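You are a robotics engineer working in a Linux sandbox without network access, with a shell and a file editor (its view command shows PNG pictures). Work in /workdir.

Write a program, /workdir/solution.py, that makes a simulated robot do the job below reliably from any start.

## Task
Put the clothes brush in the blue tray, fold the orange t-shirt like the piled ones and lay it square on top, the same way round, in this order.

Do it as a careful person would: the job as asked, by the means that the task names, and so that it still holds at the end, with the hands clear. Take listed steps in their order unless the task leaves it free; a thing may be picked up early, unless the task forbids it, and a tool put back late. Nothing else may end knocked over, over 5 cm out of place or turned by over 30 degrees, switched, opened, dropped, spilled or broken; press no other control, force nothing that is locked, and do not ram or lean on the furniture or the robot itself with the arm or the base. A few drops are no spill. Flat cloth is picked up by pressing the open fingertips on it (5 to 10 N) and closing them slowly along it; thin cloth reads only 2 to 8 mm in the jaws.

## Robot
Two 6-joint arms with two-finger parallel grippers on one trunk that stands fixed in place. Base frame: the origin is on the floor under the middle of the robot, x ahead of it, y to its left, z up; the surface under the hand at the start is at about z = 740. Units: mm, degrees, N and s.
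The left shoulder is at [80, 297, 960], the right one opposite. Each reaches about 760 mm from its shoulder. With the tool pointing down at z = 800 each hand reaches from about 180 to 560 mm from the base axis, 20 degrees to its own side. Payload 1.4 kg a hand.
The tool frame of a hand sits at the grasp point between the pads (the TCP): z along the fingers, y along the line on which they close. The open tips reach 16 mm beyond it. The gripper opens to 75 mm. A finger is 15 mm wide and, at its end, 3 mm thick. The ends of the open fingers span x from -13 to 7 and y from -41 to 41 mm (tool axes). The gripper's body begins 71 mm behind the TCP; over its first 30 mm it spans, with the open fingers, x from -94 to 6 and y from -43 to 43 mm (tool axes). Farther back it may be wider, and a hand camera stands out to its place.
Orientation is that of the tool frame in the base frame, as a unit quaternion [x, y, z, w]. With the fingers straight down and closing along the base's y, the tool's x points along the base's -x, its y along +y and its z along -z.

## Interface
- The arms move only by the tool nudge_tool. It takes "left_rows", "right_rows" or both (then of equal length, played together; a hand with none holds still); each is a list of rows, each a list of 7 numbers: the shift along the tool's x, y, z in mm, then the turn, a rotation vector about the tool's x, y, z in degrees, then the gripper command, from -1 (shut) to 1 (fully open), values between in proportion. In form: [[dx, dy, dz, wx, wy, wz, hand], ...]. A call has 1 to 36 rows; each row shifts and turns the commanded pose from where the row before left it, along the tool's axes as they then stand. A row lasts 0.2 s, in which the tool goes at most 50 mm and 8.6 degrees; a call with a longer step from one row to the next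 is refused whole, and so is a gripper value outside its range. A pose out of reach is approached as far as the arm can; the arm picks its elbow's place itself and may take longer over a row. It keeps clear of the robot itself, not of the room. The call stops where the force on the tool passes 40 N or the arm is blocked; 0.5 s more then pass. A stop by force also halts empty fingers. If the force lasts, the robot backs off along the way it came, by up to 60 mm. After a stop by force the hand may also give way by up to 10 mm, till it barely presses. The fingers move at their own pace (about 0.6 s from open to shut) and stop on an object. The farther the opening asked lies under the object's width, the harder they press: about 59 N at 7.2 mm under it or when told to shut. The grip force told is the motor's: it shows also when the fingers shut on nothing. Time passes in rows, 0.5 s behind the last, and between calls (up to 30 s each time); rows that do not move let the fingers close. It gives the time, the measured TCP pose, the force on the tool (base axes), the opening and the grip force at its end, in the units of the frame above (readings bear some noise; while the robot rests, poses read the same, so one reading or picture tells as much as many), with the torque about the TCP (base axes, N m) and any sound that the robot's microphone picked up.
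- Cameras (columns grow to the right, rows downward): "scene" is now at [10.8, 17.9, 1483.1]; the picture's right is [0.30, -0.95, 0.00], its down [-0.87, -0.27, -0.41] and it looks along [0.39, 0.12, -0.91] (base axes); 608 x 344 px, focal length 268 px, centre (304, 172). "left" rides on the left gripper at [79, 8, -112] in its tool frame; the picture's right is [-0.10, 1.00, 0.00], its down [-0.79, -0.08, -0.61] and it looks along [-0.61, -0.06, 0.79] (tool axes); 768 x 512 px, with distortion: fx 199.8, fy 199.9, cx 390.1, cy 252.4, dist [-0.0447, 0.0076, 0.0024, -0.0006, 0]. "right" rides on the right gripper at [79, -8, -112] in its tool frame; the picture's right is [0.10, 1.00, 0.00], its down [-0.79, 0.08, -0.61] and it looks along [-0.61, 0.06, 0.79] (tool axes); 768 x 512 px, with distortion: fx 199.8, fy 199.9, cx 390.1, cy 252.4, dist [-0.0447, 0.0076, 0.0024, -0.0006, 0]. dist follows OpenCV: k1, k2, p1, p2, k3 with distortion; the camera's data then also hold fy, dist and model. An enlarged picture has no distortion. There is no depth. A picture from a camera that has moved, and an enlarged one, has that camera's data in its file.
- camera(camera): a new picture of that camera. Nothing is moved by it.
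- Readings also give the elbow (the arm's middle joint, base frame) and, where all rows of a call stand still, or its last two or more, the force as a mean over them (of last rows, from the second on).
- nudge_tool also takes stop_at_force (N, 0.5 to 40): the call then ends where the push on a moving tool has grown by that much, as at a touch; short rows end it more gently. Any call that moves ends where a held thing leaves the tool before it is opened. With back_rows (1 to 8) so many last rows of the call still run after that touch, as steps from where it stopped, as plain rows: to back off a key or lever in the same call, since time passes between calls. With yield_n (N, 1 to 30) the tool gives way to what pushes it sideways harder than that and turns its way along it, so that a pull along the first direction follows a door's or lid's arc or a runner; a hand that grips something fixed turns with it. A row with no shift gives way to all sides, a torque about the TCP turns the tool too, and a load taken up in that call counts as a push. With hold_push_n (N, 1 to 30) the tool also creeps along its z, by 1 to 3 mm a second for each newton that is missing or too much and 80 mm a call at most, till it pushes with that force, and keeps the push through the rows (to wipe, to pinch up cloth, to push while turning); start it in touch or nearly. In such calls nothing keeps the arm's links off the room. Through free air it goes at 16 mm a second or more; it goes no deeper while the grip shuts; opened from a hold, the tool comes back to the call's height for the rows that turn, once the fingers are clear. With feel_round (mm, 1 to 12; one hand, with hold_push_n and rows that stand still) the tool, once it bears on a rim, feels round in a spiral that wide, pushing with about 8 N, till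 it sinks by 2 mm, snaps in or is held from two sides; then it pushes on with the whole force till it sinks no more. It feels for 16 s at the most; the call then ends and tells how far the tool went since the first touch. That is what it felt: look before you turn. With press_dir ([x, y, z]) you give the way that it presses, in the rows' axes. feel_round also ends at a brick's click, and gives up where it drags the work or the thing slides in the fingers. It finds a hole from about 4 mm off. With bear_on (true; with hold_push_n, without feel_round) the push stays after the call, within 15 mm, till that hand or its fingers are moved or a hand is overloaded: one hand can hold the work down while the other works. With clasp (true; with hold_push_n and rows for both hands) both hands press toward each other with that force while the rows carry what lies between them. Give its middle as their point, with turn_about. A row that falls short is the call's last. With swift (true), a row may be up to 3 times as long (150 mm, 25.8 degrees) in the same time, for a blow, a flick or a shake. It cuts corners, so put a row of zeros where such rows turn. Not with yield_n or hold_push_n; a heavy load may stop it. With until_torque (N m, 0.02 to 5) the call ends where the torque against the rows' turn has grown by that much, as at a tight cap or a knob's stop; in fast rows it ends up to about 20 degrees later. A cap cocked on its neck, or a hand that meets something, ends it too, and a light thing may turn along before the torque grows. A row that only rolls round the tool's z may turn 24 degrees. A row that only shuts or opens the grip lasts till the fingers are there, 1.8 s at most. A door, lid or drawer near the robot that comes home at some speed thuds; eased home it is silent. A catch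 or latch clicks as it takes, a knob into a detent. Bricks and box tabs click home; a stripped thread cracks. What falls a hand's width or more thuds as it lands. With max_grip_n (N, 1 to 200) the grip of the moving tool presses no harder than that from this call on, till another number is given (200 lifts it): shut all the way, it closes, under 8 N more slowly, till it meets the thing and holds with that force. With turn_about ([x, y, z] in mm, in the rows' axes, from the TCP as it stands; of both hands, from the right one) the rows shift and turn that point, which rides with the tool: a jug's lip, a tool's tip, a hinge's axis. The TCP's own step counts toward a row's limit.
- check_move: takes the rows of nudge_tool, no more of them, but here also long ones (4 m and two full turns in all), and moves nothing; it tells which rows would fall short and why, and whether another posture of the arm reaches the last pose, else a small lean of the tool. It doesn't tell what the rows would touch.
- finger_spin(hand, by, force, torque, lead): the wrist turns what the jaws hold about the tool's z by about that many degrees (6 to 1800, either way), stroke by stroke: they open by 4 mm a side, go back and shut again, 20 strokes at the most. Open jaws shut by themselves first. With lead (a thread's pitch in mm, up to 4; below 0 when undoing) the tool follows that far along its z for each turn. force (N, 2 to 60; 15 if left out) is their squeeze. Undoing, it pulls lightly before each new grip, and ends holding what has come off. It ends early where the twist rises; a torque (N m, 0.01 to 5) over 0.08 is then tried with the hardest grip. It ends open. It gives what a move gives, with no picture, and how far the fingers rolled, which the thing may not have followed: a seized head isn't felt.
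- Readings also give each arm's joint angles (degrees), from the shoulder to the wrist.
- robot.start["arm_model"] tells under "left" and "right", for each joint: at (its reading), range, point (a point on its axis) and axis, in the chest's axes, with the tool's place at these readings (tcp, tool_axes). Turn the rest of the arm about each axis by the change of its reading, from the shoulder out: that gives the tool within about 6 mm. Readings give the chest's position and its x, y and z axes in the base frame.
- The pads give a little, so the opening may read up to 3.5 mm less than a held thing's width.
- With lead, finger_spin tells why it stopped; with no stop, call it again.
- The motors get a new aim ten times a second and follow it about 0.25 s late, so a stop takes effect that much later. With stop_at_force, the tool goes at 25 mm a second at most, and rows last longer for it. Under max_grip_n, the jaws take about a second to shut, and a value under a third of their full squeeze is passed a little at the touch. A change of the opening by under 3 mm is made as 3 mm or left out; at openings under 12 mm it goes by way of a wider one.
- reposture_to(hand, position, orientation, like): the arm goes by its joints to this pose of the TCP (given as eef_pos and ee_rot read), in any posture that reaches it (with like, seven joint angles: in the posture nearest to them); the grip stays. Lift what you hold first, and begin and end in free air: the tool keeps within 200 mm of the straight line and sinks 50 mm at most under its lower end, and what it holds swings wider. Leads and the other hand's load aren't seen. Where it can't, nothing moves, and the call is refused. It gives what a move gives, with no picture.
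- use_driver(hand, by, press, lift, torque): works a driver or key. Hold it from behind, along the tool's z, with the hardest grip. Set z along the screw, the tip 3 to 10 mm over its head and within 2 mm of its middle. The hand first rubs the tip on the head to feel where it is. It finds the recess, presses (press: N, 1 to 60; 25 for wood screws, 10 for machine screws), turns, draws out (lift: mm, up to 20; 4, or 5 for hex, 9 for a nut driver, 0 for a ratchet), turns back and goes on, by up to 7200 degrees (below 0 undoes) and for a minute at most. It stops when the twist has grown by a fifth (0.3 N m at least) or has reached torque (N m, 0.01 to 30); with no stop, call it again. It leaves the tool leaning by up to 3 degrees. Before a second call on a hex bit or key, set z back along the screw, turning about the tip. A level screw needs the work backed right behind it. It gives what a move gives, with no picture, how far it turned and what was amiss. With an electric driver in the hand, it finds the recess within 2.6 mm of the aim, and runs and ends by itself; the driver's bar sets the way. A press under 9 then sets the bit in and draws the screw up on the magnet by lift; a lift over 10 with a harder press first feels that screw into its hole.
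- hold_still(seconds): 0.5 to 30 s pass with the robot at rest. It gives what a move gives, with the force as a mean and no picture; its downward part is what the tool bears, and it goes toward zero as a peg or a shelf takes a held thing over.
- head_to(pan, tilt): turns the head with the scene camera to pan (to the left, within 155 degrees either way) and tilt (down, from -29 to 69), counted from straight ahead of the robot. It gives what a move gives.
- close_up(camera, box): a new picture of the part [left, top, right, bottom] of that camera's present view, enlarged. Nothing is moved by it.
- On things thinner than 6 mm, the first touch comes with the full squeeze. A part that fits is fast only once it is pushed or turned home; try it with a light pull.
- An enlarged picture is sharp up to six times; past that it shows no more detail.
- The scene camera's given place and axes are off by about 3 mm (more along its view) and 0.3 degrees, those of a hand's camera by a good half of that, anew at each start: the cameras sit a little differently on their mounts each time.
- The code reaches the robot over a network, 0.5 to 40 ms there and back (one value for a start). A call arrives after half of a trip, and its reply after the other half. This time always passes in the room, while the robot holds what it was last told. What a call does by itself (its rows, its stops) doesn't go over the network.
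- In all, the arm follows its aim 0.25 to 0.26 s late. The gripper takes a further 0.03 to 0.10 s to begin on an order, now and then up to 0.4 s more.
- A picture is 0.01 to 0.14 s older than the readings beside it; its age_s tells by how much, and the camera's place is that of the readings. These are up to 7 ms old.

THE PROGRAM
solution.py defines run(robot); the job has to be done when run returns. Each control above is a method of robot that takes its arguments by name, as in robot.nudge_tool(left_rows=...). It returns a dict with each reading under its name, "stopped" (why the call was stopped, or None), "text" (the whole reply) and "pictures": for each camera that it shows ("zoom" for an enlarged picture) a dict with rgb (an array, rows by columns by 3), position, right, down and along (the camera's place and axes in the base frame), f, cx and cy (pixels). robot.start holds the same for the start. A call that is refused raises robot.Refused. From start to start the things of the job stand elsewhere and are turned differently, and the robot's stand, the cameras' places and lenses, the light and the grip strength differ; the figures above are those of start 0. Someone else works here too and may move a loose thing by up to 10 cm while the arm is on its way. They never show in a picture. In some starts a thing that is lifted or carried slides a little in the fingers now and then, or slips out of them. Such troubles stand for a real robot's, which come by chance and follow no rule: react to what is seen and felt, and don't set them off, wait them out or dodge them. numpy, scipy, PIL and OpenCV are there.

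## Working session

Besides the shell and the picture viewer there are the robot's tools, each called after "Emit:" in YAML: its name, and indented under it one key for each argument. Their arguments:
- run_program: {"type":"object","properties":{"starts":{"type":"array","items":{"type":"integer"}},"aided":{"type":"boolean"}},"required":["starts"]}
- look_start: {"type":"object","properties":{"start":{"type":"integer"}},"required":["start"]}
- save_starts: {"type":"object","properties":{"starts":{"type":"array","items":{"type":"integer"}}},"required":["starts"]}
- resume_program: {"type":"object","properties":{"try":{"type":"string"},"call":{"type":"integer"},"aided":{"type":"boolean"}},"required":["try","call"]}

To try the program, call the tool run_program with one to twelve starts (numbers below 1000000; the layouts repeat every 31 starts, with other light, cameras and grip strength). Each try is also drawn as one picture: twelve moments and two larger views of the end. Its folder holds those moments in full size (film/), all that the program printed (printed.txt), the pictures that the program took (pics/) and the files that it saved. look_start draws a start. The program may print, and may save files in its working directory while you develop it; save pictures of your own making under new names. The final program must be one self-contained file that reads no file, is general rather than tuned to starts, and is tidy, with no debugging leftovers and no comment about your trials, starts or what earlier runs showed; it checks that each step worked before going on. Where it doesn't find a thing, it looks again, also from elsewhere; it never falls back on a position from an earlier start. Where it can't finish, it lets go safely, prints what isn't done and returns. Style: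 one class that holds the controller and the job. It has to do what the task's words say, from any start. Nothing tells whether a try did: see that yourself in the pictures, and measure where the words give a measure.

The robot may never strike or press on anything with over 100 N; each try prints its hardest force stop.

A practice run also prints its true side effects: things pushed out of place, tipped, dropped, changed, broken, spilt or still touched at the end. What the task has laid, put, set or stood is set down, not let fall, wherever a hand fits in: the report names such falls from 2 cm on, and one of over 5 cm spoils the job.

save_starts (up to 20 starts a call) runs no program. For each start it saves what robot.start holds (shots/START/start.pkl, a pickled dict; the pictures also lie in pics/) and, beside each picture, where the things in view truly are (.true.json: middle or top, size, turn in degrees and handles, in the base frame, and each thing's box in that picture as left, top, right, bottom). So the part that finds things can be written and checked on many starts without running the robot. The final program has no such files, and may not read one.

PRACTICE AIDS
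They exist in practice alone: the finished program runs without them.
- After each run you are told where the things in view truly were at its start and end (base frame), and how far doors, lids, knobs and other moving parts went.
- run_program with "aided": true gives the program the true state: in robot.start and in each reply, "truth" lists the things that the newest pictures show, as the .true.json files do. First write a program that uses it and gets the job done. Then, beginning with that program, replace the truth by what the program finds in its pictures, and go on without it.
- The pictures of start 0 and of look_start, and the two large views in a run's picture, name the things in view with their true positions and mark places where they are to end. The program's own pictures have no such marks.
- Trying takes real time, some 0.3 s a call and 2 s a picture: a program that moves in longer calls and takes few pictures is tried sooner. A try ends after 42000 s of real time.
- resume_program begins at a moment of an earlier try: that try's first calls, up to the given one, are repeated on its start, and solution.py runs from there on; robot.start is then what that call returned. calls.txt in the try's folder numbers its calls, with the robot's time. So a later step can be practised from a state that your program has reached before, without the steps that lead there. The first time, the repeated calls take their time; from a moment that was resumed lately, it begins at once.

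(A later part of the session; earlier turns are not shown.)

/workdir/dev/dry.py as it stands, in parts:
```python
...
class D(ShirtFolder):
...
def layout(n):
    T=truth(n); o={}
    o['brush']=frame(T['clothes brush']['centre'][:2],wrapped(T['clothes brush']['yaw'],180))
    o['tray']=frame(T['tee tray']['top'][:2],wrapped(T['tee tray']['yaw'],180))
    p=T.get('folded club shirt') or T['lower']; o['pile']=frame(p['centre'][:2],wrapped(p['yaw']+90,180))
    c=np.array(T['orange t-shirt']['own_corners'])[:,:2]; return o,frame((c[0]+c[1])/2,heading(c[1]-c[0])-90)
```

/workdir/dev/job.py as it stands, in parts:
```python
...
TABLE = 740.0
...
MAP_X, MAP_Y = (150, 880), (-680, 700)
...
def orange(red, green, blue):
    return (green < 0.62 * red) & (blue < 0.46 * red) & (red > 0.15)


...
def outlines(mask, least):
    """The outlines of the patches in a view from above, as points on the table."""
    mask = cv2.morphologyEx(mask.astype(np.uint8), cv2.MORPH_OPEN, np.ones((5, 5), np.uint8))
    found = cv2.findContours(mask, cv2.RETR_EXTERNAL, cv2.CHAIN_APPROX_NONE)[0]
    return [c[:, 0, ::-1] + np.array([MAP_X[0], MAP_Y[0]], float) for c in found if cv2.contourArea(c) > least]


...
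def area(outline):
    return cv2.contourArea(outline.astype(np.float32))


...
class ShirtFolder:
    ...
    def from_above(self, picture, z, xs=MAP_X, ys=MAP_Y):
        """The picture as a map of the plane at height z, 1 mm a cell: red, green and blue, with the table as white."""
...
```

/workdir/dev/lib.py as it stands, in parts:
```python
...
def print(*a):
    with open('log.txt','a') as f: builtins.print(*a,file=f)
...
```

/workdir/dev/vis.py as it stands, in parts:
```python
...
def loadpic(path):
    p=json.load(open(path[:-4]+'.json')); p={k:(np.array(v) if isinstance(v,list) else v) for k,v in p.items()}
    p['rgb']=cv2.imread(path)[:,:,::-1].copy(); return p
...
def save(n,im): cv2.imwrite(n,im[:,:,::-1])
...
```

Emit:
run_program:
  starts: [787,788,789,790,791,792,793,794,795,796,797,798]

```text
start 787: the program ran to its end; ended at 277 s after 116 calls; force stops 0; side effects: none; picture: runs/064_start787/film.png
truly, at the start (base frame, mm): clothes brush middle [362.0, -49.0, 757.0], turned 12.0 degrees; tee tray top [700.0, -183.0, 744.0], turned -103.0 degrees; orange t-shirt middle [554.0, 290.0, 742.0], its own corners (two of the hem, then the upper outer ends) [[304.0, 95.0, 742.0], [285.0, 459.0, 743.0], [667.0, 571.0, 743.0], [695.0, 23.0, 743.0]], the middle of its top edge [778.0, 302.0, 742.0], 100% lying open; folded club shirt middle [419.0, -221.0, 771.0], turned -87.0 degrees; folded club shirt middle [419.0, -227.0, 750.0], turned -89.0 degrees; blue tray middle [700.0, -183.0, 751.0], turned -103.0 degrees; paper tape roll middle [324.0, 610.0, 752.0], turned -90.0 degrees
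truly, at the end (base frame, mm): clothes brush middle [702.0, -169.0, 761.0], turned -102.0 degrees; tee tray top [695.0, -183.0, 744.0], turned -101.0 degrees; orange t-shirt middle [419.0, -226.0, 795.0], its own corners (two of the hem, then the upper outer ends) [[526.0, -153.0, 787.0], [544.0, -269.0, 784.0], [468.0, -188.0, 800.0], [487.0, -250.0, 791.0]], the middle of its top edge [536.0, -231.0, 785.0], 27% lying open; paper tape roll middle [324.0, 610.0, 752.0], turned -90.0 degrees; remote middle [349.0, -570.0, 749.0], turned -10.0 degrees; preamp middle [489.0, -580.0, 751.0], turned -98.0 degrees; mailer left inner wall middle [406.0, -691.0, 741.0], turned to 0.0 degrees (shut 90.0, open 0.0); mailer left wall top middle [406.0, -725.0, 741.0], turned to 0.0 degrees (shut 90.0, open 0.0); mailer left front ear middle [317.0, -769.0, 741.0], turned to -0.0 degrees (shut 90.0, open 0.0); mailer left outer wall middle [406.0, -760.0, 741.0], turned to -0.0 degrees (shut 90.0, open 0.0); mailer left back ear middle [495.0, -769.0, 741.0], turned to 0.0 degrees (shut 90.0, open 0.0); folded club shirt middle [419.0, -221.0, 771.0], turned -87.0 degrees; folded club shirt middle [419.0, -227.0, 750.0], turned -89.0 degrees; mailer front wall middle [316.0, -890.0, 741.0], turned to 0.0 degrees (shut 90.0, open 0.0); mailer middle [406.0, -890.0, 741.0], turned -90.0 degrees; mailer left lid wing middle [586.0, -780.0, 741.0], turned to 0.0 degrees (shut 90.0, open 0.0)
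truly, parts that move: mailer left inner wall turns from 90 (shut) to 0 (open) degrees: 0 at the start, 0 to 0 on the way, 0 at the end; mailer left wall top turns from 90 (shut) to 0 (open) degrees: 0 at the start, 0 to 0 on the way, 0 at the end; mailer left outer wall turns from 90 (shut) to 0 (open) degrees: -0 at the start, -0 to -0 on the way, -0 at the end; mailer left back ear turns from 90 (shut) to 0 (open) degrees: 0 at the start, 0 to 0 on the way, 0 at the end; mailer left lid wing turns from 90 (shut) to 0 (open) degrees: 0 at the start, 0 to 0 on the way, 0 at the end; mailer back wall turns from 90 (shut) to 0 (open) degrees: -0 at the start, -0 to -0 on the way, -0 at the end; mailer left front ear turns from 90 (shut) to 0 (open) degrees: -0 at the start, -0 to -0 on the way, -0 at the end; mailer front wall turns from 90 (shut) to 0 (open) degrees: 0 at the start, 0 to 0 on the way, 0 at the end

start 788: the program ran to its end; ended at 260 s after 112 calls; force stops 0; side effects: none; picture: runs/064_start788/film.png
truly, at the start (base frame, mm): clothes brush middle [342.0, -4.0, 757.0], turned -3.0 degrees; tee tray top [624.0, -212.0, 744.0], turned -85.0 degrees; orange t-shirt middle [504.0, 240.0, 742.0], its own corners (two of the hem, then the upper outer ends) [[254.0, 45.0, 742.0], [235.0, 409.0, 743.0], [617.0, 521.0, 743.0], [645.0, -27.0, 743.0]], the middle of its top edge [728.0, 252.0, 742.0], 100% lying open; folded club shirt middle [373.0, -271.0, 771.0], turned -86.0 degrees; folded club shirt middle [374.0, -277.0, 750.0], turned -89.0 degrees; blue tray middle [624.0, -212.0, 751.0], turned -85.0 degrees; paper tape roll middle [274.0, 560.0, 752.0], turned -90.0 degrees
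truly, at the end (base frame, mm): clothes brush middle [631.0, -214.0, 761.0], turned -87.0 degrees; tee tray top [624.0, -212.0, 744.0], turned -85.0 degrees; orange t-shirt middle [362.0, -276.0, 794.0], its own corners (two of the hem, then the upper outer ends) [[468.0, -240.0, 789.0], [484.0, -334.0, 787.0], [424.0, -245.0, 803.0], [410.0, -303.0, 787.0]], the middle of its top edge [480.0, -267.0, 784.0], 27% lying open; paper tape roll middle [274.0, 560.0, 752.0], turned -90.0 degrees; remote middle [299.0, -620.0, 749.0], turned -10.0 degrees; preamp middle [439.0, -630.0, 751.0], turned -98.0 degrees; mailer left inner wall middle [356.0, -741.0, 741.0], turned to 0.0 degrees (shut 90.0, open 0.0); mailer left wall top middle [356.0, -775.0, 741.0], turned to 0.0 degrees (shut 90.0, open 0.0); mailer left outer wall middle [356.0, -810.0, 741.0], turned to -0.0 degrees (shut 90.0, open 0.0); folded club shirt middle [373.0, -271.0, 771.0], turned -86.0 degrees; mailer left front ear middle [267.0, -819.0, 741.0], turned to -0.0 degrees (shut 90.0, open 0.0); folded club shirt middle [373.0, -277.0, 750.0], turned -89.0 degrees; mailer left back ear middle [445.0, -819.0, 741.0], turned to 0.0 degrees (shut 90.0, open 0.0); mailer left lid wing middle [536.0, -830.0, 741.0], turned to 0.0 degrees (shut 90.0, open 0.0); badge carton middle [664.0, -420.0, 770.0], turned -90.0 degrees; mailer front wall middle [266.0, -940.0, 741.0], turned to 0.0 degrees (shut 90.0, open 0.0)
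truly, parts that move: mailer left inner wall turns from 90 (shut) to 0 (open) degrees: 0 at the start, 0 to 0 on the way, 0 at the end; mailer left wall top turns from 90 (shut) to 0 (open) degrees: 0 at the start, 0 to 0 on the way, 0 at the end; mailer left outer wall turns from 90 (shut) to 0 (open) degrees: -0 at the start, -0 to -0 on the way, -0 at the end; mailer left back ear turns from 90 (shut) to 0 (open) degrees: 0 at the start, 0 to 0 on the way, 0 at the end; mailer left lid wing turns from 90 (shut) to 0 (open) degrees: 0 at the start, 0 to 0 on the way, 0 at the end; mailer left front ear turns from 90 (shut) to 0 (open) degrees: -0 at the start, -0 to -0 on the way, -0 at the end; mailer front wall turns from 90 (shut) to 0 (open) degrees: 0 at the start, 0 to 0 on the way, 0 at the end

start 789: the program ran to its end; ended at 128 s after 81 calls; force stops 0; side effects: none; picture: runs/064_start789/film.png
truly, at the start (base frame, mm): clothes brush middle [355.0, 24.0, 757.0], turned 30.0 degrees; tee tray top [627.0, -171.0, 744.0], turned -95.0 degrees; orange t-shirt middle [539.0, 275.0, 742.0], its own corners (two of the hem, then the upper outer ends) [[290.0, 78.0, 742.0], [269.0, 443.0, 743.0], [650.0, 557.0, 743.0], [681.0, 9.0, 743.0]], the middle of its top edge [763.0, 288.0, 742.0], 100% lying open; folded club shirt middle [415.0, -218.0, 771.0], turned -90.0 degrees; folded club shirt middle [413.0, -227.0, 750.0], turned -92.0 degrees; paper tape roll middle [324.0, 610.0, 752.0], turned -90.0 degrees; blue tray middle [627.0, -171.0, 751.0], turned -95.0 degrees
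truly, at the end (base frame, mm): clothes brush middle [628.0, -169.0, 761.0], turned -99.0 degrees; tee tray top [627.0, -171.0, 744.0], turned -95.0 degrees; orange t-shirt middle [539.0, 275.0, 742.0], its own corners (two of the hem, then the upper outer ends) [[290.0, 78.0, 742.0], [272.0, 437.0, 742.0], [652.0, 550.0, 743.0], [682.0, 9.0, 742.0]], the middle of its top edge [762.0, 289.0, 742.0], 100% lying open; paper tape roll middle [324.0, 610.0, 752.0], turned -90.0 degrees; remote middle [349.0, -570.0, 749.0], turned -10.0 degrees; preamp middle [489.0, -580.0, 751.0], turned -98.0 degrees; mailer left inner wall middle [406.0, -691.0, 741.0], turned to 0.0 degrees (shut 90.0, open 0.0); mailer left wall top middle [406.0, -725.0, 741.0], turned to 0.0 degrees (shut 90.0, open 0.0); mailer left front ear middle [317.0, -769.0, 741.0], turned to -0.0 degrees (shut 90.0, open 0.0); mailer left outer wall middle [406.0, -760.0, 741.0], turned to -0.0 degrees (shut 90.0, open 0.0); mailer left back ear middle [495.0, -769.0, 741.0], turned to 0.0 degrees (shut 90.0, open 0.0); folded club shirt middle [415.0, -218.0, 771.0], turned -90.0 degrees; folded club shirt middle [413.0, -227.0, 750.0], turned -92.0 degrees; mailer front wall middle [316.0, -890.0, 741.0], turned to 0.0 degrees (shut 90.0, open 0.0); mailer middle [406.0, -890.0, 741.0], turned -90.0 degrees; mailer left lid wing middle [586.0, -780.0, 741.0], turned to 0.0 degrees (shut 90.0, open 0.0)
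truly, parts that move: mailer left inner wall turns from 90 (shut) to 0 (open) degrees: 0 at the start, 0 to 0 on the way, 0 at the end; mailer left wall top turns from 90 (shut) to 0 (open) degrees: 0 at the start, 0 to 0 on the way, 0 at the end; mailer left front ear turns from 90 (shut) to 0 (open) degrees: -0 at the start, -0 to -0 on the way, -0 at the end; mailer left outer wall turns from 90 (shut) to 0 (open) degrees: -0 at the start, -0 to -0 on the way, -0 at the end; mailer left back ear turns from 90 (shut) to 0 (open) degrees: 0 at the start, 0 to 0 on the way, 0 at the end; mailer left lid wing turns from 90 (shut) to 0 (open) degrees: 0 at the start, 0 to 0 on the way, 0 at the end; mailer back wall turns from 90 (shut) to 0 (open) degrees: -0 at the start, -0 to -0 on the way, -0 at the end; mailer front wall turns from 90 (shut) to 0 (open) degrees: 0 at the start, 0 to 0 on the way, 0 at the end
Not done: fold the t-shirt; lay the t-shirt on the pile (a side of the t-shirt does not stay folded).

start 790: the program ran to its end; ended at 251 s after 112 calls; force stops 0; side effects: none; picture: runs/064_start790/film.png
truly, at the start (base frame, mm): clothes brush middle [300.0, -65.0, 757.0], turned -31.0 degrees; tee tray top [612.0, -261.0, 744.0], turned -103.0 degrees; orange t-shirt middle [504.0, 190.0, 742.0], its own corners (two of the hem, then the upper outer ends) [[254.0, -5.0, 742.0], [235.0, 359.0, 743.0], [617.0, 471.0, 743.0], [645.0, -77.0, 743.0]], the middle of its top edge [728.0, 202.0, 742.0], 100% lying open; folded club shirt middle [374.0, -306.0, 771.0], turned -91.0 degrees; folded club shirt middle [371.0, -316.0, 750.0], turned -94.0 degrees; blue tray middle [612.0, -261.0, 751.0], turned -103.0 degrees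; paper tape roll middle [274.0, 510.0, 752.0], turned -90.0 degrees
truly, at the end (base frame, mm): clothes brush middle [613.0, -273.0, 761.0], turned -104.0 degrees; tee tray top [612.0, -261.0, 744.0], turned -103.0 degrees; orange t-shirt middle [369.0, -303.0, 795.0], its own corners (two of the hem, then the upper outer ends) [[489.0, -263.0, 785.0], [484.0, -351.0, 786.0], [420.0, -264.0, 800.0], [428.0, -337.0, 799.0]], the middle of its top edge [485.0, -303.0, 783.0], 28% lying open; paper tape roll middle [274.0, 510.0, 752.0], turned -90.0 degrees; remote middle [299.0, -670.0, 749.0], turned -10.0 degrees; preamp middle [439.0, -680.0, 751.0], turned -98.0 degrees; folded club shirt middle [374.0, -306.0, 771.0], turned -91.0 degrees; folded club shirt middle [371.0, -316.0, 750.0], turned -94.0 degrees; mailer left inner wall middle [356.0, -791.0, 741.0], turned to 0.0 degrees (shut 90.0, open 0.0); mailer left wall top middle [356.0, -825.0, 741.0], turned to 0.0 degrees (shut 90.0, open 0.0); mailer left outer wall middle [356.0, -860.0, 741.0], turned to -0.0 degrees (shut 90.0, open 0.0); mailer left front ear middle [267.0, -869.0, 741.0], turned to -0.0 degrees (shut 90.0, open 0.0); mailer left back ear middle [445.0, -869.0, 741.0], turned to 0.0 degrees (shut 90.0, open 0.0); badge carton middle [664.0, -470.0, 770.0], turned -90.0 degrees
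truly, parts that move: mailer left inner wall turns from 90 (shut) to 0 (open) degrees: 0 at the start, 0 to 0 on the way, 0 at the end; mailer left wall top turns from 90 (shut) to 0 (open) degrees: 0 at the start, 0 to 0 on the way, 0 at the end; mailer left outer wall turns from 90 (shut) to 0 (open) degrees: -0 at the start, -0 to -0 on the way, -0 at the end; mailer left front ear turns from 90 (shut) to 0 (open) degrees: -0 at the start, -0 to -0 on the way, -0 at the end; mailer left back ear turns from 90 (shut) to 0 (open) degrees: 0 at the start, 0 to 0 on the way, 0 at the end

start 791: the program ran to its end; ended at 295 s after 117 calls; force stops 0; side effects: none; picture: runs/064_start791/film.png
truly, at the start (base frame, mm): clothes brush middle [456.0, -222.0, 757.0], turned -4.0 degrees; tee tray top [609.0, -375.0, 744.0], turned -94.0 degrees; orange t-shirt middle [494.0, 74.0, 742.0], its own corners (two of the hem, then the upper outer ends) [[246.0, -124.0, 742.0], [223.0, 240.0, 743.0], [604.0, 356.0, 743.0], [638.0, -192.0, 743.0]], the middle of its top edge [718.0, 88.0, 742.0], 100% lying open; folded club shirt middle [366.0, -425.0, 771.0], turned -89.0 degrees; folded club shirt middle [364.0, -433.0, 750.0], turned -91.0 degrees; remote middle [299.0, -770.0, 749.0], turned -10.0 degrees; paper tape roll middle [274.0, 410.0, 752.0], turned -90.0 degrees; preamp middle [439.0, -780.0, 751.0], turned -98.0 degrees
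truly, at the end (base frame, mm): clothes brush middle [618.0, -383.0, 761.0], turned 86.0 degrees; tee tray top [608.0, -375.0, 744.0], turned -94.0 degrees; orange t-shirt middle [354.0, -424.0, 797.0], its own corners (two of the hem, then the upper outer ends) [[458.0, -396.0, 793.0], [460.0, -453.0, 796.0], [408.0, -394.0, 804.0], [408.0, -444.0, 789.0]], the middle of its top edge [471.0, -424.0, 785.0], 27% lying open; folded club shirt middle [366.0, -425.0, 771.0], turned -89.0 degrees; folded club shirt middle [364.0, -433.0, 750.0], turned -91.0 degrees; paper tape roll middle [274.0, 410.0, 752.0], turned -90.0 degrees; remote middle [299.0, -770.0, 749.0], turned -10.0 degrees; preamp middle [439.0, -780.0, 751.0], turned -98.0 degrees; mailer left inner wall middle [356.0, -891.0, 741.0], turned to 0.0 degrees (shut 90.0, open 0.0); badge carton middle [664.0, -570.0, 770.0], turned -90.0 degrees; blue tray middle [608.0, -375.0, 751.0], turned -94.0 degrees; mailer left wall top middle [356.0, -925.0, 741.0], turned to 0.0 degrees (shut 90.0, open 0.0)
truly, parts that move: mailer left inner wall turns from 90 (shut) to 0 (open) degrees: 0 at the start, 0 to 0 on the way, 0 at the end; mailer left wall top turns from 90 (shut) to 0 (open) degrees: 0 at the start, 0 to 0 on the way, 0 at the end; room door lever turns from 0 (shut) to 40 (open) degrees: -0 at the start, -0 to -0 on the way, -0 at the end

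start 792: the program ran to its end; ended at 258 s after 113 calls; force stops 0; side effects: none; picture: runs/064_start792/film.png
truly, at the start (base frame, mm): clothes brush middle [397.0, -96.0, 757.0], turned -2.0 degrees; tee tray top [530.0, -252.0, 744.0], turned -93.0 degrees; orange t-shirt middle [454.0, 140.0, 742.0], its own corners (two of the hem, then the upper outer ends) [[204.0, -55.0, 742.0], [185.0, 309.0, 743.0], [567.0, 421.0, 743.0], [595.0, -127.0, 743.0]], the middle of its top edge [678.0, 152.0, 742.0], 100% lying open; folded club shirt middle [316.0, -367.0, 771.0], turned -88.0 degrees; folded club shirt middle [315.0, -374.0, 750.0], turned -90.0 degrees; blue tray middle [530.0, -252.0, 751.0], turned -93.0 degrees; paper tape roll middle [224.0, 460.0, 752.0], turned -90.0 degrees
truly, at the end (base frame, mm): clothes brush middle [532.0, -260.0, 761.0], turned 86.0 degrees; tee tray top [530.0, -252.0, 744.0], turned -93.0 degrees; orange t-shirt middle [306.0, -372.0, 794.0], its own corners (two of the hem, then the upper outer ends) [[424.0, -320.0, 788.0], [431.0, -423.0, 787.0], [351.0, -340.0, 794.0], [356.0, -405.0, 789.0]], the middle of its top edge [421.0, -369.0, 788.0], 28% lying open; paper tape roll middle [224.0, 460.0, 752.0], turned -90.0 degrees; folded club shirt middle [316.0, -367.0, 771.0], turned -88.0 degrees; folded club shirt middle [315.0, -374.0, 750.0], turned -90.0 degrees; remote middle [249.0, -720.0, 749.0], turned -10.0 degrees; preamp middle [389.0, -730.0, 751.0], turned -98.0 degrees; mailer left inner wall middle [306.0, -841.0, 741.0], turned to 0.0 degrees (shut 90.0, open 0.0); badge carton middle [614.0, -520.0, 770.0], turned -90.0 degrees; mailer left wall top middle [306.0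, -875.0, 741.0], turned to 0.0 degrees (shut 90.0, open 0.0); mailer left outer wall middle [306.0, -910.0, 741.0], turned to -0.0 degrees (shut 90.0, open 0.0); blue tray middle [530.0, -252.0, 751.0], turned -93.0 degrees; mailer left front ear middle [217.0, -919.0, 741.0], turned to -0.0 degrees (shut 90.0, open 0.0); mailer left back ear middle [395.0, -919.0, 741.0], turned to 0.0 degrees (shut 90.0, open 0.0)
truly, parts that move: mailer left inner wall turns from 90 (shut) to 0 (open) degrees: 0 at the start, 0 to 0 on the way, 0 at the end; mailer left front ear turns from 90 (shut) to 0 (open) degrees: -0 at the start, -0 to -0 on the way, -0 at the end; mailer left outer wall turns from 90 (shut) to 0 (open) degrees: -0 at the start, -0 to -0 on the way, -0 at the end; mailer left back ear turns from 90 (shut) to 0 (open) degrees: 0 at the start, 0 to 0 on the way, 0 at the end; room door lever turns from 0 (shut) to 40 (open) degrees: -0 at the start, -0 to -0 on the way, -0 at the end; mailer left wall top turns from 90 (shut) to 0 (open) degrees: 0 at the start, 0 to 0 on the way, 0 at the end

start 793: the program ran to its end; ended at 289 s after 120 calls; force stops 0; side effects: none; picture: runs/064_start793/film.png
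truly, at the start (base frame, mm): clothes brush middle [426.0, -173.0, 757.0], turned -28.0 degrees; tee tray top [612.0, -322.0, 744.0], turned -96.0 degrees; orange t-shirt middle [500.0, 72.0, 742.0], its own corners (two of the hem, then the upper outer ends) [[252.0, -126.0, 742.0], [229.0, 238.0, 743.0], [609.0, 354.0, 743.0], [644.0, -193.0, 743.0]], the middle of its top edge [724.0, 86.0, 742.0], 100% lying open; folded club shirt middle [356.0, -413.0, 771.0], turned -88.0 degrees; folded club shirt middle [355.0, -420.0, 750.0], turned -90.0 degrees; remote middle [299.0, -770.0, 749.0], turned -10.0 degrees; paper tape roll middle [274.0, 410.0, 752.0], turned -90.0 degrees; preamp middle [439.0, -780.0, 751.0], turned -98.0 degrees
truly, at the end (base frame, mm): clothes brush middle [625.0, -312.0, 761.0], turned -98.0 degrees; tee tray top [613.0, -322.0, 744.0], turned -96.0 degrees; orange t-shirt middle [362.0, -415.0, 794.0], its own corners (two of the hem, then the upper outer ends) [[470.0, -381.0, 787.0], [465.0, -475.0, 791.0], [402.0, -387.0, 801.0], [430.0, -436.0, 795.0]], the middle of its top edge [479.0, -421.0, 777.0], 28% lying open; folded club shirt middle [356.0, -413.0, 771.0], turned -88.0 degrees; folded club shirt middle [355.0, -420.0, 750.0], turned -90.0 degrees; paper tape roll middle [274.0, 410.0, 752.0], turned -90.0 degrees; remote middle [299.0, -770.0, 749.0], turned -10.0 degrees; preamp middle [439.0, -780.0, 751.0], turned -98.0 degrees; mailer left inner wall middle [356.0, -891.0, 741.0], turned to 0.0 degrees (shut 90.0, open 0.0); badge carton middle [664.0, -570.0, 770.0], turned -90.0 degrees; mailer left wall top middle [356.0, -925.0, 741.0], turned to 0.0 degrees (shut 90.0, open 0.0); blue tray middle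 [613.0, -322.0, 751.0], turned -96.0 degrees
truly, parts that move: mailer left inner wall turns from 90 (shut) to 0 (open) degrees: 0 at the start, 0 to 0 on the way, 0 at the end; mailer left wall top turns from 90 (shut) to 0 (open) degrees: 0 at the start, 0 to 0 on the way, 0 at the end; room door lever turns from 0 (shut) to 40 (open) degrees: -0 at the start, -0 to -0 on the way, -0 at the end

start 794: the program ran to its end; ended at 258 s after 113 calls; force stops 0; side effects: none; picture: runs/064_start794/film.png
truly, at the start (base frame, mm): clothes brush middle [316.0, -86.0, 757.0], turned -172.0 degrees; tee tray top [542.0, -168.0, 744.0], turned -74.0 degrees; orange t-shirt middle [454.0, 240.0, 742.0], its own corners (two of the hem, then the upper outer ends) [[204.0, 45.0, 742.0], [185.0, 409.0, 743.0], [567.0, 521.0, 743.0], [595.0, -27.0, 743.0]], the middle of its top edge [678.0, 252.0, 742.0], 100% lying open; folded club shirt middle [306.0, -269.0, 771.0], turned -87.0 degrees; folded club shirt middle [305.0, -276.0, 750.0], turned -90.0 degrees; blue tray middle [542.0, -168.0, 751.0], turned -74.0 degrees; paper tape roll middle [224.0, 560.0, 752.0], turned -90.0 degrees
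truly, at the end (base frame, mm): clothes brush middle [544.0, -158.0, 761.0], turned 106.0 degrees; tee tray top [542.0, -168.0, 744.0], turned -74.0 degrees; orange t-shirt middle [311.0, -276.0, 795.0], its own corners (two of the hem, then the upper outer ends) [[416.0, -213.0, 788.0], [405.0, -323.0, 787.0], [364.0, -249.0, 797.0], [388.0, -294.0, 792.0]], the middle of its top edge [435.0, -282.0, 770.0], 28% lying open; paper tape roll middle [224.0, 560.0, 752.0], turned -90.0 degrees; remote middle [249.0, -620.0, 749.0], turned -10.0 degrees; preamp middle [389.0, -630.0, 751.0], turned -98.0 degrees; mailer left inner wall middle [306.0, -741.0, 741.0], turned to 0.0 degrees (shut 90.0, open 0.0); mailer left wall top middle [306.0, -775.0, 741.0], turned to 0.0 degrees (shut 90.0, open 0.0); mailer left outer wall middle [306.0, -810.0, 741.0], turned to -0.0 degrees (shut 90.0, open 0.0); folded club shirt middle [306.0, -269.0, 771.0], turned -87.0 degrees; folded club shirt middle [305.0, -276.0, 750.0], turned -90.0 degrees; mailer left front ear middle [217.0, -819.0, 741.0], turned to -0.0 degrees (shut 90.0, open 0.0); mailer left back ear middle [395.0, -819.0, 741.0], turned to 0.0 degrees (shut 90.0, open 0.0); badge carton middle [614.0, -420.0, 770.0], turned -90.0 degrees; mailer left lid wing middle [486.0, -830.0, 741.0], turned to 0.0 degrees (shut 90.0, open 0.0); mailer middle [306.0, -940.0, 741.0], turned -90.0 degrees
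truly, parts that move: mailer left inner wall turns from 90 (shut) to 0 (open) degrees: 0 at the start, 0 to 0 on the way, 0 at the end; mailer left back ear turns from 90 (shut) to 0 (open) degrees: 0 at the start, 0 to 0 on the way, 0 at the end; mailer left lid wing turns from 90 (shut) to 0 (open) degrees: 0 at the start, 0 to 0 on the way, 0 at the end; mailer left wall top turns from 90 (shut) to 0 (open) degrees: 0 at the start, 0 to 0 on the way, 0 at the end; mailer left outer wall turns from 90 (shut) to 0 (open) degrees: -0 at the start, -0 to -0 on the way, -0 at the end; mailer back wall turns from 90 (shut) to 0 (open) degrees: -0 at the start, -0 to -0 on the way, -0 at the end; mailer left front ear turns from 90 (shut) to 0 (open) degrees: -0 at the start, -0 to -0 on the way, -0 at the end

start 795: the program ran to its end; ended at 270 s after 112 calls; force stops 0; side effects: none; picture: runs/064_start795/film.png
truly, at the start (base frame, mm): clothes brush middle [322.0, -185.0, 757.0], turned -36.0 degrees; tee tray top [550.0, -260.0, 744.0], turned -90.0 degrees; orange t-shirt middle [454.0, 140.0, 742.0], its own corners (two of the hem, then the upper outer ends) [[204.0, -55.0, 742.0], [185.0, 309.0, 743.0], [567.0, 421.0, 743.0], [595.0, -127.0, 743.0]], the middle of its top edge [678.0, 152.0, 742.0], 100% lying open; folded club shirt middle [316.0, -389.0, 771.0], turned -82.0 degrees; folded club shirt middle [318.0, -392.0, 750.0], turned -85.0 degrees; blue tray middle [550.0, -260.0, 751.0], turned -90.0 degrees; paper tape roll middle [224.0, 460.0, 752.0], turned -90.0 degrees
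truly, at the end (base frame, mm): clothes brush middle [554.0, -265.0, 761.0], turned 90.0 degrees; tee tray top [550.0, -260.0, 744.0], turned -90.0 degrees; orange t-shirt middle [314.0, -391.0, 796.0], its own corners (two of the hem, then the upper outer ends) [[421.0, -360.0, 786.0], [437.0, -430.0, 789.0], [372.0, -345.0, 809.0], [377.0, -434.0, 804.0]], the middle of its top edge [432.0, -389.0, 783.0], 26% lying open; paper tape roll middle [224.0, 460.0, 752.0], turned -90.0 degrees; folded club shirt middle [316.0, -389.0, 771.0], turned -82.0 degrees; folded club shirt middle [318.0, -392.0, 750.0], turned -85.0 degrees; remote middle [249.0, -720.0, 749.0], turned -10.0 degrees; preamp middle [389.0, -730.0, 751.0], turned -98.0 degrees; mailer left inner wall middle [306.0, -841.0, 741.0], turned to 0.0 degrees (shut 90.0, open 0.0); badge carton middle [614.0, -520.0, 770.0], turned -90.0 degrees; mailer left wall top middle [306.0, -875.0, 741.0], turned to 0.0 degrees (shut 90.0, open 0.0); mailer left outer wall middle [306.0, -910.0, 741.0], turned to -0.0 degrees (shut 90.0, open 0.0); mailer left front ear middle [217.0, -919.0, 741.0], turned to -0.0 degrees (shut 90.0, open 0.0); mailer left back ear middle [395.0, -919.0, 741.0], turned to 0.0 degrees (shut 90.0, open 0.0); blue tray middle [550.0, -260.0, 751.0], turned -90.0 degrees
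truly, parts that move: mailer left inner wall turns from 90 (shut) to 0 (open) degrees: 0 at the start, 0 to 0 on the way, 0 at the end; mailer left outer wall turns from 90 (shut) to 0 (open) degrees: -0 at the start, -0 to -0 on the way, -0 at the end; mailer left front ear turns from 90 (shut) to 0 (open) degrees: -0 at the start, -0 to -0 on the way, -0 at the end; mailer left back ear turns from 90 (shut) to 0 (open) degrees: 0 at the start, 0 to 0 on the way, 0 at the end; room door lever turns from 0 (shut) to 40 (open) degrees: -0 at the start, -0 to -0 on the way, -0 at the end; mailer left wall top turns from 90 (shut) to 0 (open) degrees: 0 at the start, 0 to 0 on the way, 0 at the end

start 796: the program ran to its end; ended at 242 s after 112 calls; force stops 0; side effects: none; picture: runs/064_start796/film.png
truly, at the start (base frame, mm): clothes brush middle [333.0, -129.0, 757.0], turned -9.0 degrees; tee tray top [589.0, -308.0, 744.0], turned -95.0 degrees; orange t-shirt middle [504.0, 190.0, 742.0], its own corners (two of the hem, then the upper outer ends) [[254.0, -5.0, 742.0], [235.0, 359.0, 743.0], [617.0, 471.0, 743.0], [645.0, -77.0, 743.0]], the middle of its top edge [728.0, 202.0, 742.0], 100% lying open; folded club shirt middle [370.0, -341.0, 771.0], turned -94.0 degrees; folded club shirt middle [367.0, -352.0, 750.0], turned -97.0 degrees; blue tray middle [589.0, -308.0, 751.0], turned -95.0 degrees
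truly, at the end (base frame, mm): clothes brush middle [594.0, -318.0, 761.0], turned 85.0 degrees; tee tray top [589.0, -308.0, 744.0], turned -95.0 degrees; orange t-shirt middle [362.0, -340.0, 794.0], its own corners (two of the hem, then the upper outer ends) [[478.0, -317.0, 790.0], [471.0, -383.0, 786.0], [422.0, -306.0, 799.0], [419.0, -382.0, 792.0]], the middle of its top edge [482.0, -347.0, 785.0], 27% lying open; paper tape roll middle [274.0, 510.0, 752.0], turned -90.0 degrees; remote middle [299.0, -670.0, 749.0], turned -10.0 degrees; preamp middle [439.0, -680.0, 751.0], turned -98.0 degrees; folded club shirt middle [370.0, -341.0, 771.0], turned -94.0 degrees; folded club shirt middle [367.0, -352.0, 750.0], turned -97.0 degrees; mailer left inner wall middle [356.0, -791.0, 741.0], turned to 0.0 degrees (shut 90.0, open 0.0); mailer left wall top middle [356.0, -825.0, 741.0], turned to 0.0 degrees (shut 90.0, open 0.0); mailer left outer wall middle [356.0, -860.0, 741.0], turned to -0.0 degrees (shut 90.0, open 0.0); mailer left front ear middle [267.0, -869.0, 741.0], turned to -0.0 degrees (shut 90.0, open 0.0); mailer left back ear middle [445.0, -869.0, 741.0], turned to 0.0 degrees (shut 90.0, open 0.0); badge carton middle [664.0, -470.0, 770.0], turned -90.0 degrees; blue tray middle [589.0, -308.0, 751.0], turned -95.0 degrees
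truly, parts that move: mailer left inner wall turns from 90 (shut) to 0 (open) degrees: 0 at the start, 0 to 0 on the way, 0 at the end; mailer left outer wall turns from 90 (shut) to 0 (open) degrees: -0 at the start, -0 to -0 on the way, -0 at the end; mailer left front ear turns from 90 (shut) to 0 (open) degrees: -0 at the start, -0 to -0 on the way, -0 at the end; mailer left back ear turns from 90 (shut) to 0 (open) degrees: 0 at the start, 0 to 0 on the way, 0 at the end; mailer left lid wing turns from 90 (shut) to 0 (open) degrees: 0 at the start, 0 to 0 on the way, 0 at the end; mailer left wall top turns from 90 (shut) to 0 (open) degrees: 0 at the start, 0 to 0 on the way, 0 at the end

start 797: the program ran to its end; ended at 247 s after 115 calls; force stops 0; side effects: none; picture: runs/064_start797/film.png
truly, at the start (base frame, mm): clothes brush middle [345.0, -53.0, 757.0], turned 24.0 degrees; tee tray top [548.0, -186.0, 744.0], turned -93.0 degrees; orange t-shirt middle [460.0, 222.0, 742.0], its own corners (two of the hem, then the upper outer ends) [[215.0, 20.0, 742.0], [187.0, 384.0, 742.0], [566.0, 505.0, 743.0], [608.0, -42.0, 743.0]], the middle of its top edge [683.0, 239.0, 742.0], 100% lying open; folded club shirt middle [322.0, -258.0, 771.0], turned -87.0 degrees; folded club shirt middle [321.0, -265.0, 750.0], turned -90.0 degrees; blue tray middle [548.0, -186.0, 751.0], turned -93.0 degrees; paper tape roll middle [224.0, 560.0, 752.0], turned -90.0 degrees
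truly, at the end (base frame, mm): clothes brush middle [549.0, -186.0, 761.0], turned 86.0 degrees; tee tray top [548.0, -186.0, 744.0], turned -93.0 degrees; orange t-shirt middle [310.0, -257.0, 794.0], its own corners (two of the hem, then the upper outer ends) [[435.0, -217.0, 786.0], [421.0, -301.0, 787.0], [335.0, -206.0, 802.0], [369.0, -299.0, 794.0]], the middle of its top edge [433.0, -246.0, 785.0], 28% lying open; paper tape roll middle [224.0, 560.0, 752.0], turned -90.0 degrees; remote middle [249.0, -620.0, 749.0], turned -10.0 degrees; preamp middle [389.0, -630.0, 751.0], turned -98.0 degrees; mailer left inner wall middle [306.0, -741.0, 741.0], turned to 0.0 degrees (shut 90.0, open 0.0); mailer left wall top middle [306.0, -775.0, 741.0], turned to 0.0 degrees (shut 90.0, open 0.0); mailer left outer wall middle [306.0, -810.0, 741.0], turned to -0.0 degrees (shut 90.0, open 0.0); folded club shirt middle [321.0, -258.0, 771.0], turned -87.0 degrees; folded club shirt middle [321.0, -265.0, 750.0], turned -90.0 degrees; mailer left back ear middle [395.0, -819.0, 741.0], turned to 0.0 degrees (shut 90.0, open 0.0); mailer left front ear middle [217.0, -819.0, 741.0], turned to -0.0 degrees (shut 90.0, open 0.0); badge carton middle [614.0, -420.0, 770.0], turned -90.0 degrees; mailer left lid wing middle [486.0, -830.0, 741.0], turned to 0.0 degrees (shut 90.0, open 0.0)
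truly, parts that move: mailer left inner wall turns from 90 (shut) to 0 (open) degrees: 0 at the start, 0 to 0 on the way, 0 at the end; mailer left wall top turns from 90 (shut) to 0 (open) degrees: 0 at the start, 0 to 0 on the way, 0 at the end; mailer left outer wall turns from 90 (shut) to 0 (open) degrees: -0 at the start, -0 to -0 on the way, -0 at the end; mailer left back ear turns from 90 (shut) to 0 (open) degrees: 0 at the start, 0 to 0 on the way, 0 at the end; mailer left lid wing turns from 90 (shut) to 0 (open) degrees: 0 at the start, 0 to 0 on the way, 0 at the end; mailer left front ear turns from 90 (shut) to 0 (open) degrees: -0 at the start, -0 to -0 on the way, -0 at the end

start 798: the program ran to its end; ended at 264 s after 116 calls; force stops 0; side effects: none; picture: runs/064_start798/film.png
truly, at the start (base frame, mm): clothes brush middle [375.0, -69.0, 757.0], turned 23.0 degrees; tee tray top [682.0, -152.0, 744.0], turned -78.0 degrees; orange t-shirt middle [554.0, 240.0, 742.0], its own corners (two of the hem, then the upper outer ends) [[304.0, 45.0, 742.0], [285.0, 409.0, 743.0], [667.0, 521.0, 743.0], [695.0, -27.0, 743.0]], the middle of its top edge [778.0, 252.0, 742.0], 100% lying open; folded club shirt middle [414.0, -285.0, 771.0], turned -85.0 degrees; folded club shirt middle [416.0, -291.0, 750.0], turned -88.0 degrees; paper tape roll middle [324.0, 560.0, 752.0], turned -90.0 degrees
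truly, at the end (base frame, mm): clothes brush middle [684.0, -157.0, 761.0], turned 106.0 degrees; tee tray top [673.0, -155.0, 744.0], turned -79.0 degrees; orange t-shirt middle [405.0, -283.0, 795.0], its own corners (two of the hem, then the upper outer ends) [[501.0, -242.0, 786.0], [517.0, -305.0, 791.0], [463.0, -242.0, 802.0], [461.0, -321.0, 809.0]], the middle of its top edge [527.0, -268.0, 783.0], 27% lying open; paper tape roll middle [324.0, 560.0, 752.0], turned -90.0 degrees; remote middle [349.0, -620.0, 749.0], turned -10.0 degrees; preamp middle [489.0, -630.0, 751.0], turned -98.0 degrees; mailer left inner wall middle [406.0, -741.0, 741.0], turned to 0.0 degrees (shut 90.0, open 0.0); mailer left wall top middle [406.0, -775.0, 741.0], turned to 0.0 degrees (shut 90.0, open 0.0); mailer left front ear middle [317.0, -819.0, 741.0], turned to -0.0 degrees (shut 90.0, open 0.0); mailer left outer wall middle [406.0, -810.0, 741.0], turned to -0.0 degrees (shut 90.0, open 0.0); folded club shirt middle [414.0, -285.0, 771.0], turned -85.0 degrees; folded club shirt middle [416.0, -291.0, 750.0], turned -88.0 degrees; mailer left back ear middle [495.0, -819.0, 741.0], turned to 0.0 degrees (shut 90.0, open 0.0); mailer front wall middle [316.0, -940.0, 741.0], turned to 0.0 degrees (shut 90.0, open 0.0); mailer left lid wing middle [586.0, -830.0, 741.0], turned to 0.0 degrees (shut 90.0, open 0.0); mailer middle [406.0, -940.0, 741.0], turned -90.0 degrees
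truly, parts that move: mailer left inner wall turns from 90 (shut) to 0 (open) degrees: 0 at the start, 0 to 0 on the way, 0 at the end; mailer left wall top turns from 90 (shut) to 0 (open) degrees: 0 at the start, 0 to 0 on the way, 0 at the end; mailer left outer wall turns from 90 (shut) to 0 (open) degrees: -0 at the start, -0 to -0 on the way, -0 at the end; mailer left back ear turns from 90 (shut) to 0 (open) degrees: 0 at the start, 0 to 0 on the way, 0 at the end; mailer left front ear turns from 90 (shut) to 0 (open) degrees: -0 at the start, -0 to -0 on the way, -0 at the end; mailer front wall turns from 90 (shut) to 0 (open) degrees: 0 at the start, 0 to 0 on the way, 0 at the end; mailer left lid wing turns from 90 (shut) to 0 (open) degrees: 0 at the start, 0 to 0 on the way, 0 at the end
```

```bash
cd /workdir/dev; python fin.py 064; python meas.py 064 2>&1 | grep -v 789; cat ../runs/064_start789/calls.txt | cut -c1-230 | sed -n 28,85p
```

```text
064_start787 L12 right    6 left(shoulder)   -2 width  220 far   -2 print [-19. -12.] turn -1.6
064_start788 L13 right    8 left(shoulder)    2 width  224 far  -15 print [-37.  -3.] turn  2.2
064_start790 L15 right    0 left(shoulder)    4 width  219 far   -4 print [-18.   1.] turn  5.3
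064_start791 L16 right   -2 left(shoulder)    2 width  216 far  -13 print [-26.  -9.] turn  3.3
064_start792 L17 right   12 left(shoulder)    2 width  230 far    2 print [-23.  -7.] turn  1.5
064_start793 L18 right   14 left(shoulder)   -2 width  228 far    8 print [  2. -15.] turn -0.7
064_start794 L19 right    8 left(shoulder)   -4 width  218 far   -6 print [  2. -22.] turn  1.5
064_start795 L20 right  -12 left(shoulder)   10 width  213 far    1 print [-11.   5.] turn -4.8
064_start796 L21 right    0 left(shoulder)    2 width  218 far   -7 print [-22.   7.] turn -1.3
064_start797 L22 right   -6 left(shoulder)    0 width  210 far   -4 print [-27.   4.] turn  1.6
064_start798 L23 right   -8 left(shoulder)    2 width  209 far  -12 print [-20.  -1.] turn  9.4
28 41.9 s nudge_tool
29 41.9 s close_up
30 47.5 s nudge_tool
31 47.5 s close_up
32 49.5 s nudge_tool
33 51.0 s nudge_tool
34 52.7 s nudge_tool
35 58.0 s nudge_tool
36 58.0 s close_up
37 60.0 s nudge_tool
38 63.4 s nudge_tool
39 67.1 s nudge_tool
40 67.1 s close_up
41 67.3 s close_up
42 70.2 s nudge_tool
43 70.2 s close_up
44 72.4 s nudge_tool
45 74.1 s nudge_tool
46 74.2 s close_up
47 77.1 s nudge_tool
48 77.1 s close_up
49 79.4 s nudge_tool
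50 81.1 s nudge_tool
51 81.1 s close_up
52 84.1 s nudge_tool
53 84.1 s close_up
54 86.3 s nudge_tool
55 88.1 s nudge_tool
56 88.1 s close_up
57 91.0 s nudge_tool
58 91.0 s close_up
59 93.3 s nudge_tool
60 95.0 s nudge_tool
61 95.0 s close_up
62 98.6 s nudge_tool
63 98.6 s close_up
64 100.8 s nudge_tool
65 103.0 s nudge_tool
66 103.0 s close_up
67 106.7 s nudge_tool
68 106.7 s close_up
69 108.9 s nudge_tool
70 111.5 s nudge_tool
71 111.5 s close_up
72 115.0 s nudge_tool
73 115.0 s close_up
74 117.2 s nudge_tool
75 119.6 s nudge_tool
76 119.6 s close_up
77 123.1 s nudge_tool
78 123.1 s close_up
79 125.4 s nudge_tool
80 127.8 s nudge_tool
81 127.8 s close_up
```

View /workdir/dev/t.png

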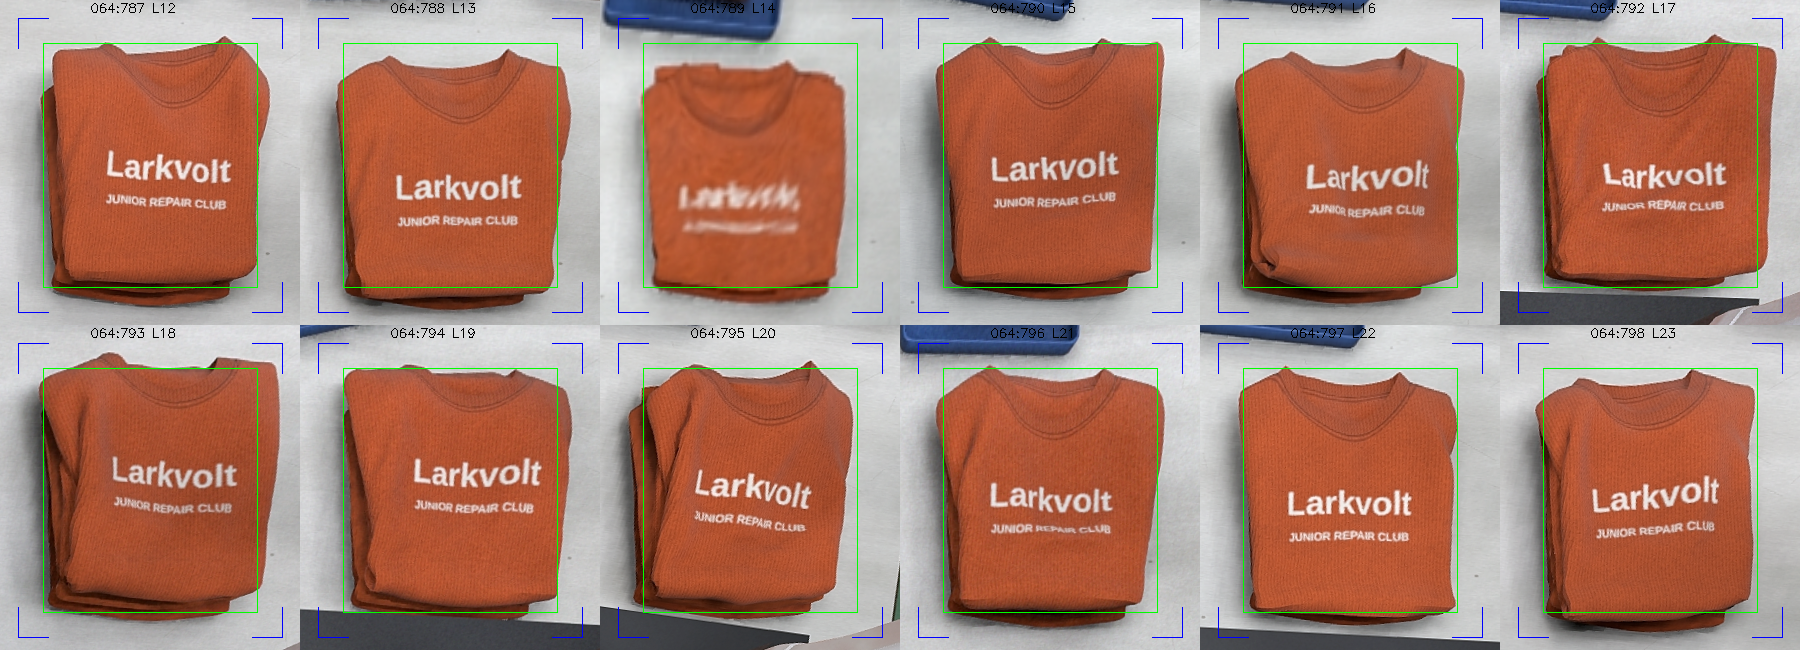

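```bash
cd /workdir/dev; ls ../runs/064_start789/pics | grep zoom.png | tr '\n' ' '; cat > t14.py <<'E'
from dry import *
import vis,glob
d='/workdir/runs/064_start789'
fs=sorted(glob.glob(d+'/pics/*zoom.png'))
c=D(); c.things,F=layout(789)
ims=[]
P=[vis.loadpic(f) for f in fs]
for i,f in enumerate(fs):
    o=outlines(orange(*c.from_above(P[i],TABLE+5)),150)
    print(i,f[-12:],[(x.mean(0).round().tolist(),int(area(x))) for x in o])
sel=[-4,-3,-2,-1]
for i in sel:
    v=c.from_above(P[i],TABLE+5); im=np.clip(v.transpose(1,2,0)*215,0,255).astype(np.uint8).copy()
    for o in outlines(orange(*v),150):
        cv2.polylines(im,[np.round(o-[MAP_X[0],MAP_Y[0]])[:,::-1].astype(np.int32)],True,(0,255,0),2)
    ims.append(cv2.resize(im[::-1,::-1],None,fx=.6,fy=.6))
vis.save('t.png',np.vstack([np.hstack(ims[:2]),np.hstack(ims[2:])]))
E
python t14.py
```

```text
004_zoom.png 005_zoom.png 020_zoom.png 035_zoom.png 038_zoom.png 045_zoom.png 050_zoom.png 051_zoom.png 054_zoom.png 057_zoom.png 060_zoom.png 063_zoom.png 066_zoom.png 069_zoom.png 072_zoom.png 075_zoom.png 078_zoom.png 081_zoom.png 084_zoom.png 087_zoom.png 090_zoom.png 093_zoom.png 096_zoom.png 099_zoom.png 0 004_zoom.png [([424.0, -225.0], 48059), ([519.0, 271.0], 184169), ([235.0, 337.0], 219)]
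1 005_zoom.png [([424.0, -225.0], 48086), ([519.0, 271.0], 184180), ([234.0, 335.0], 207)]
2 020_zoom.png [([424.0, -225.0], 48074), ([519.0, 271.0], 184171), ([235.0, 337.0], 212)]
3 035_zoom.png [([424.0, -225.0], 48057), ([519.0, 271.0], 184132), ([234.0, 334.0], 238)]
4 038_zoom.png [([518.0, -253.0], 313), ([379.0, -157.0], 7465), ([522.0, 287.0], 158873), ([234.0, 336.0], 272)]
5 045_zoom.png [([424.0, -226.0], 48169), ([519.0, 271.0], 184195), ([234.0, 336.0], 262)]
6 050_zoom.png [([424.0, -225.0], 48063), ([519.0, 271.0], 184100), ([235.0, 338.0], 207)]
7 051_zoom.png [([424.0, -225.0], 48069), ([519.0, 271.0], 184115), ([235.0, 337.0], 226)]
8 054_zoom.png [([424.0, -225.0], 48059), ([514.0, 274.0], 181475), ([235.0, 337.0], 247)]
9 057_zoom.png [([424.0, -225.0], 48060), ([520.0, 269.0], 183063), ([235.0, 337.0], 245)]
10 060_zoom.png [([424.0, -225.0], 48057), ([513.0, 273.0], 179705), ([235.0, 339.0], 221)]
11 063_zoom.png [([424.0, -225.0], 48066), ([521.0, 268.0], 182467), ([235.0, 337.0], 239)]
12 066_zoom.png [([424.0, -225.0], 48069), ([513.0, 272.0], 178211), ([235.0, 339.0], 242)]
13 069_zoom.png [([424.0, -225.0], 48061), ([521.0, 268.0], 181686), ([235.0, 337.0], 241)]
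14 072_zoom.png [([424.0, -225.0], 48063), ([513.0, 272.0], 176603), ([235.0, 337.0], 244)]
15 075_zoom.png [([424.0, -225.0], 48068), ([522.0, 266.0], 180706), ([235.0, 337.0], 215)]
16 078_zoom.png [([424.0, -225.0], 48081), ([524.0, 270.0], 180813), ([235.0, 338.0], 252)]
17 081_zoom.png [([424.0, -225.0], 48068), ([521.0, 268.0], 181868), ([234.0, 335.0], 245)]
18 084_zoom.png [([424.0, -225.0], 48109), ([521.0, 268.0], 181035), ([232.0, 333.0], 321)]
19 087_zoom.png [([424.0, -225.0], 48084), ([520.0, 268.0], 182249), ([235.0, 338.0], 197)]
20 090_zoom.png [([424.0, -225.0], 48092), ([520.0, 267.0], 180776), ([234.0, 337.0], 269)]
21 093_zoom.png [([424.0, -225.0], 48071), ([520.0, 269.0], 182235), ([235.0, 336.0], 212)]
22 096_zoom.png [([424.0, -225.0], 48080), ([521.0, 266.0], 180089), ([235.0, 339.0], 245)]
23 099_zoom.png [([424.0, -225.0], 48071), ([520.0, 268.0], 182208), ([235.0, 337.0], 235)]
```

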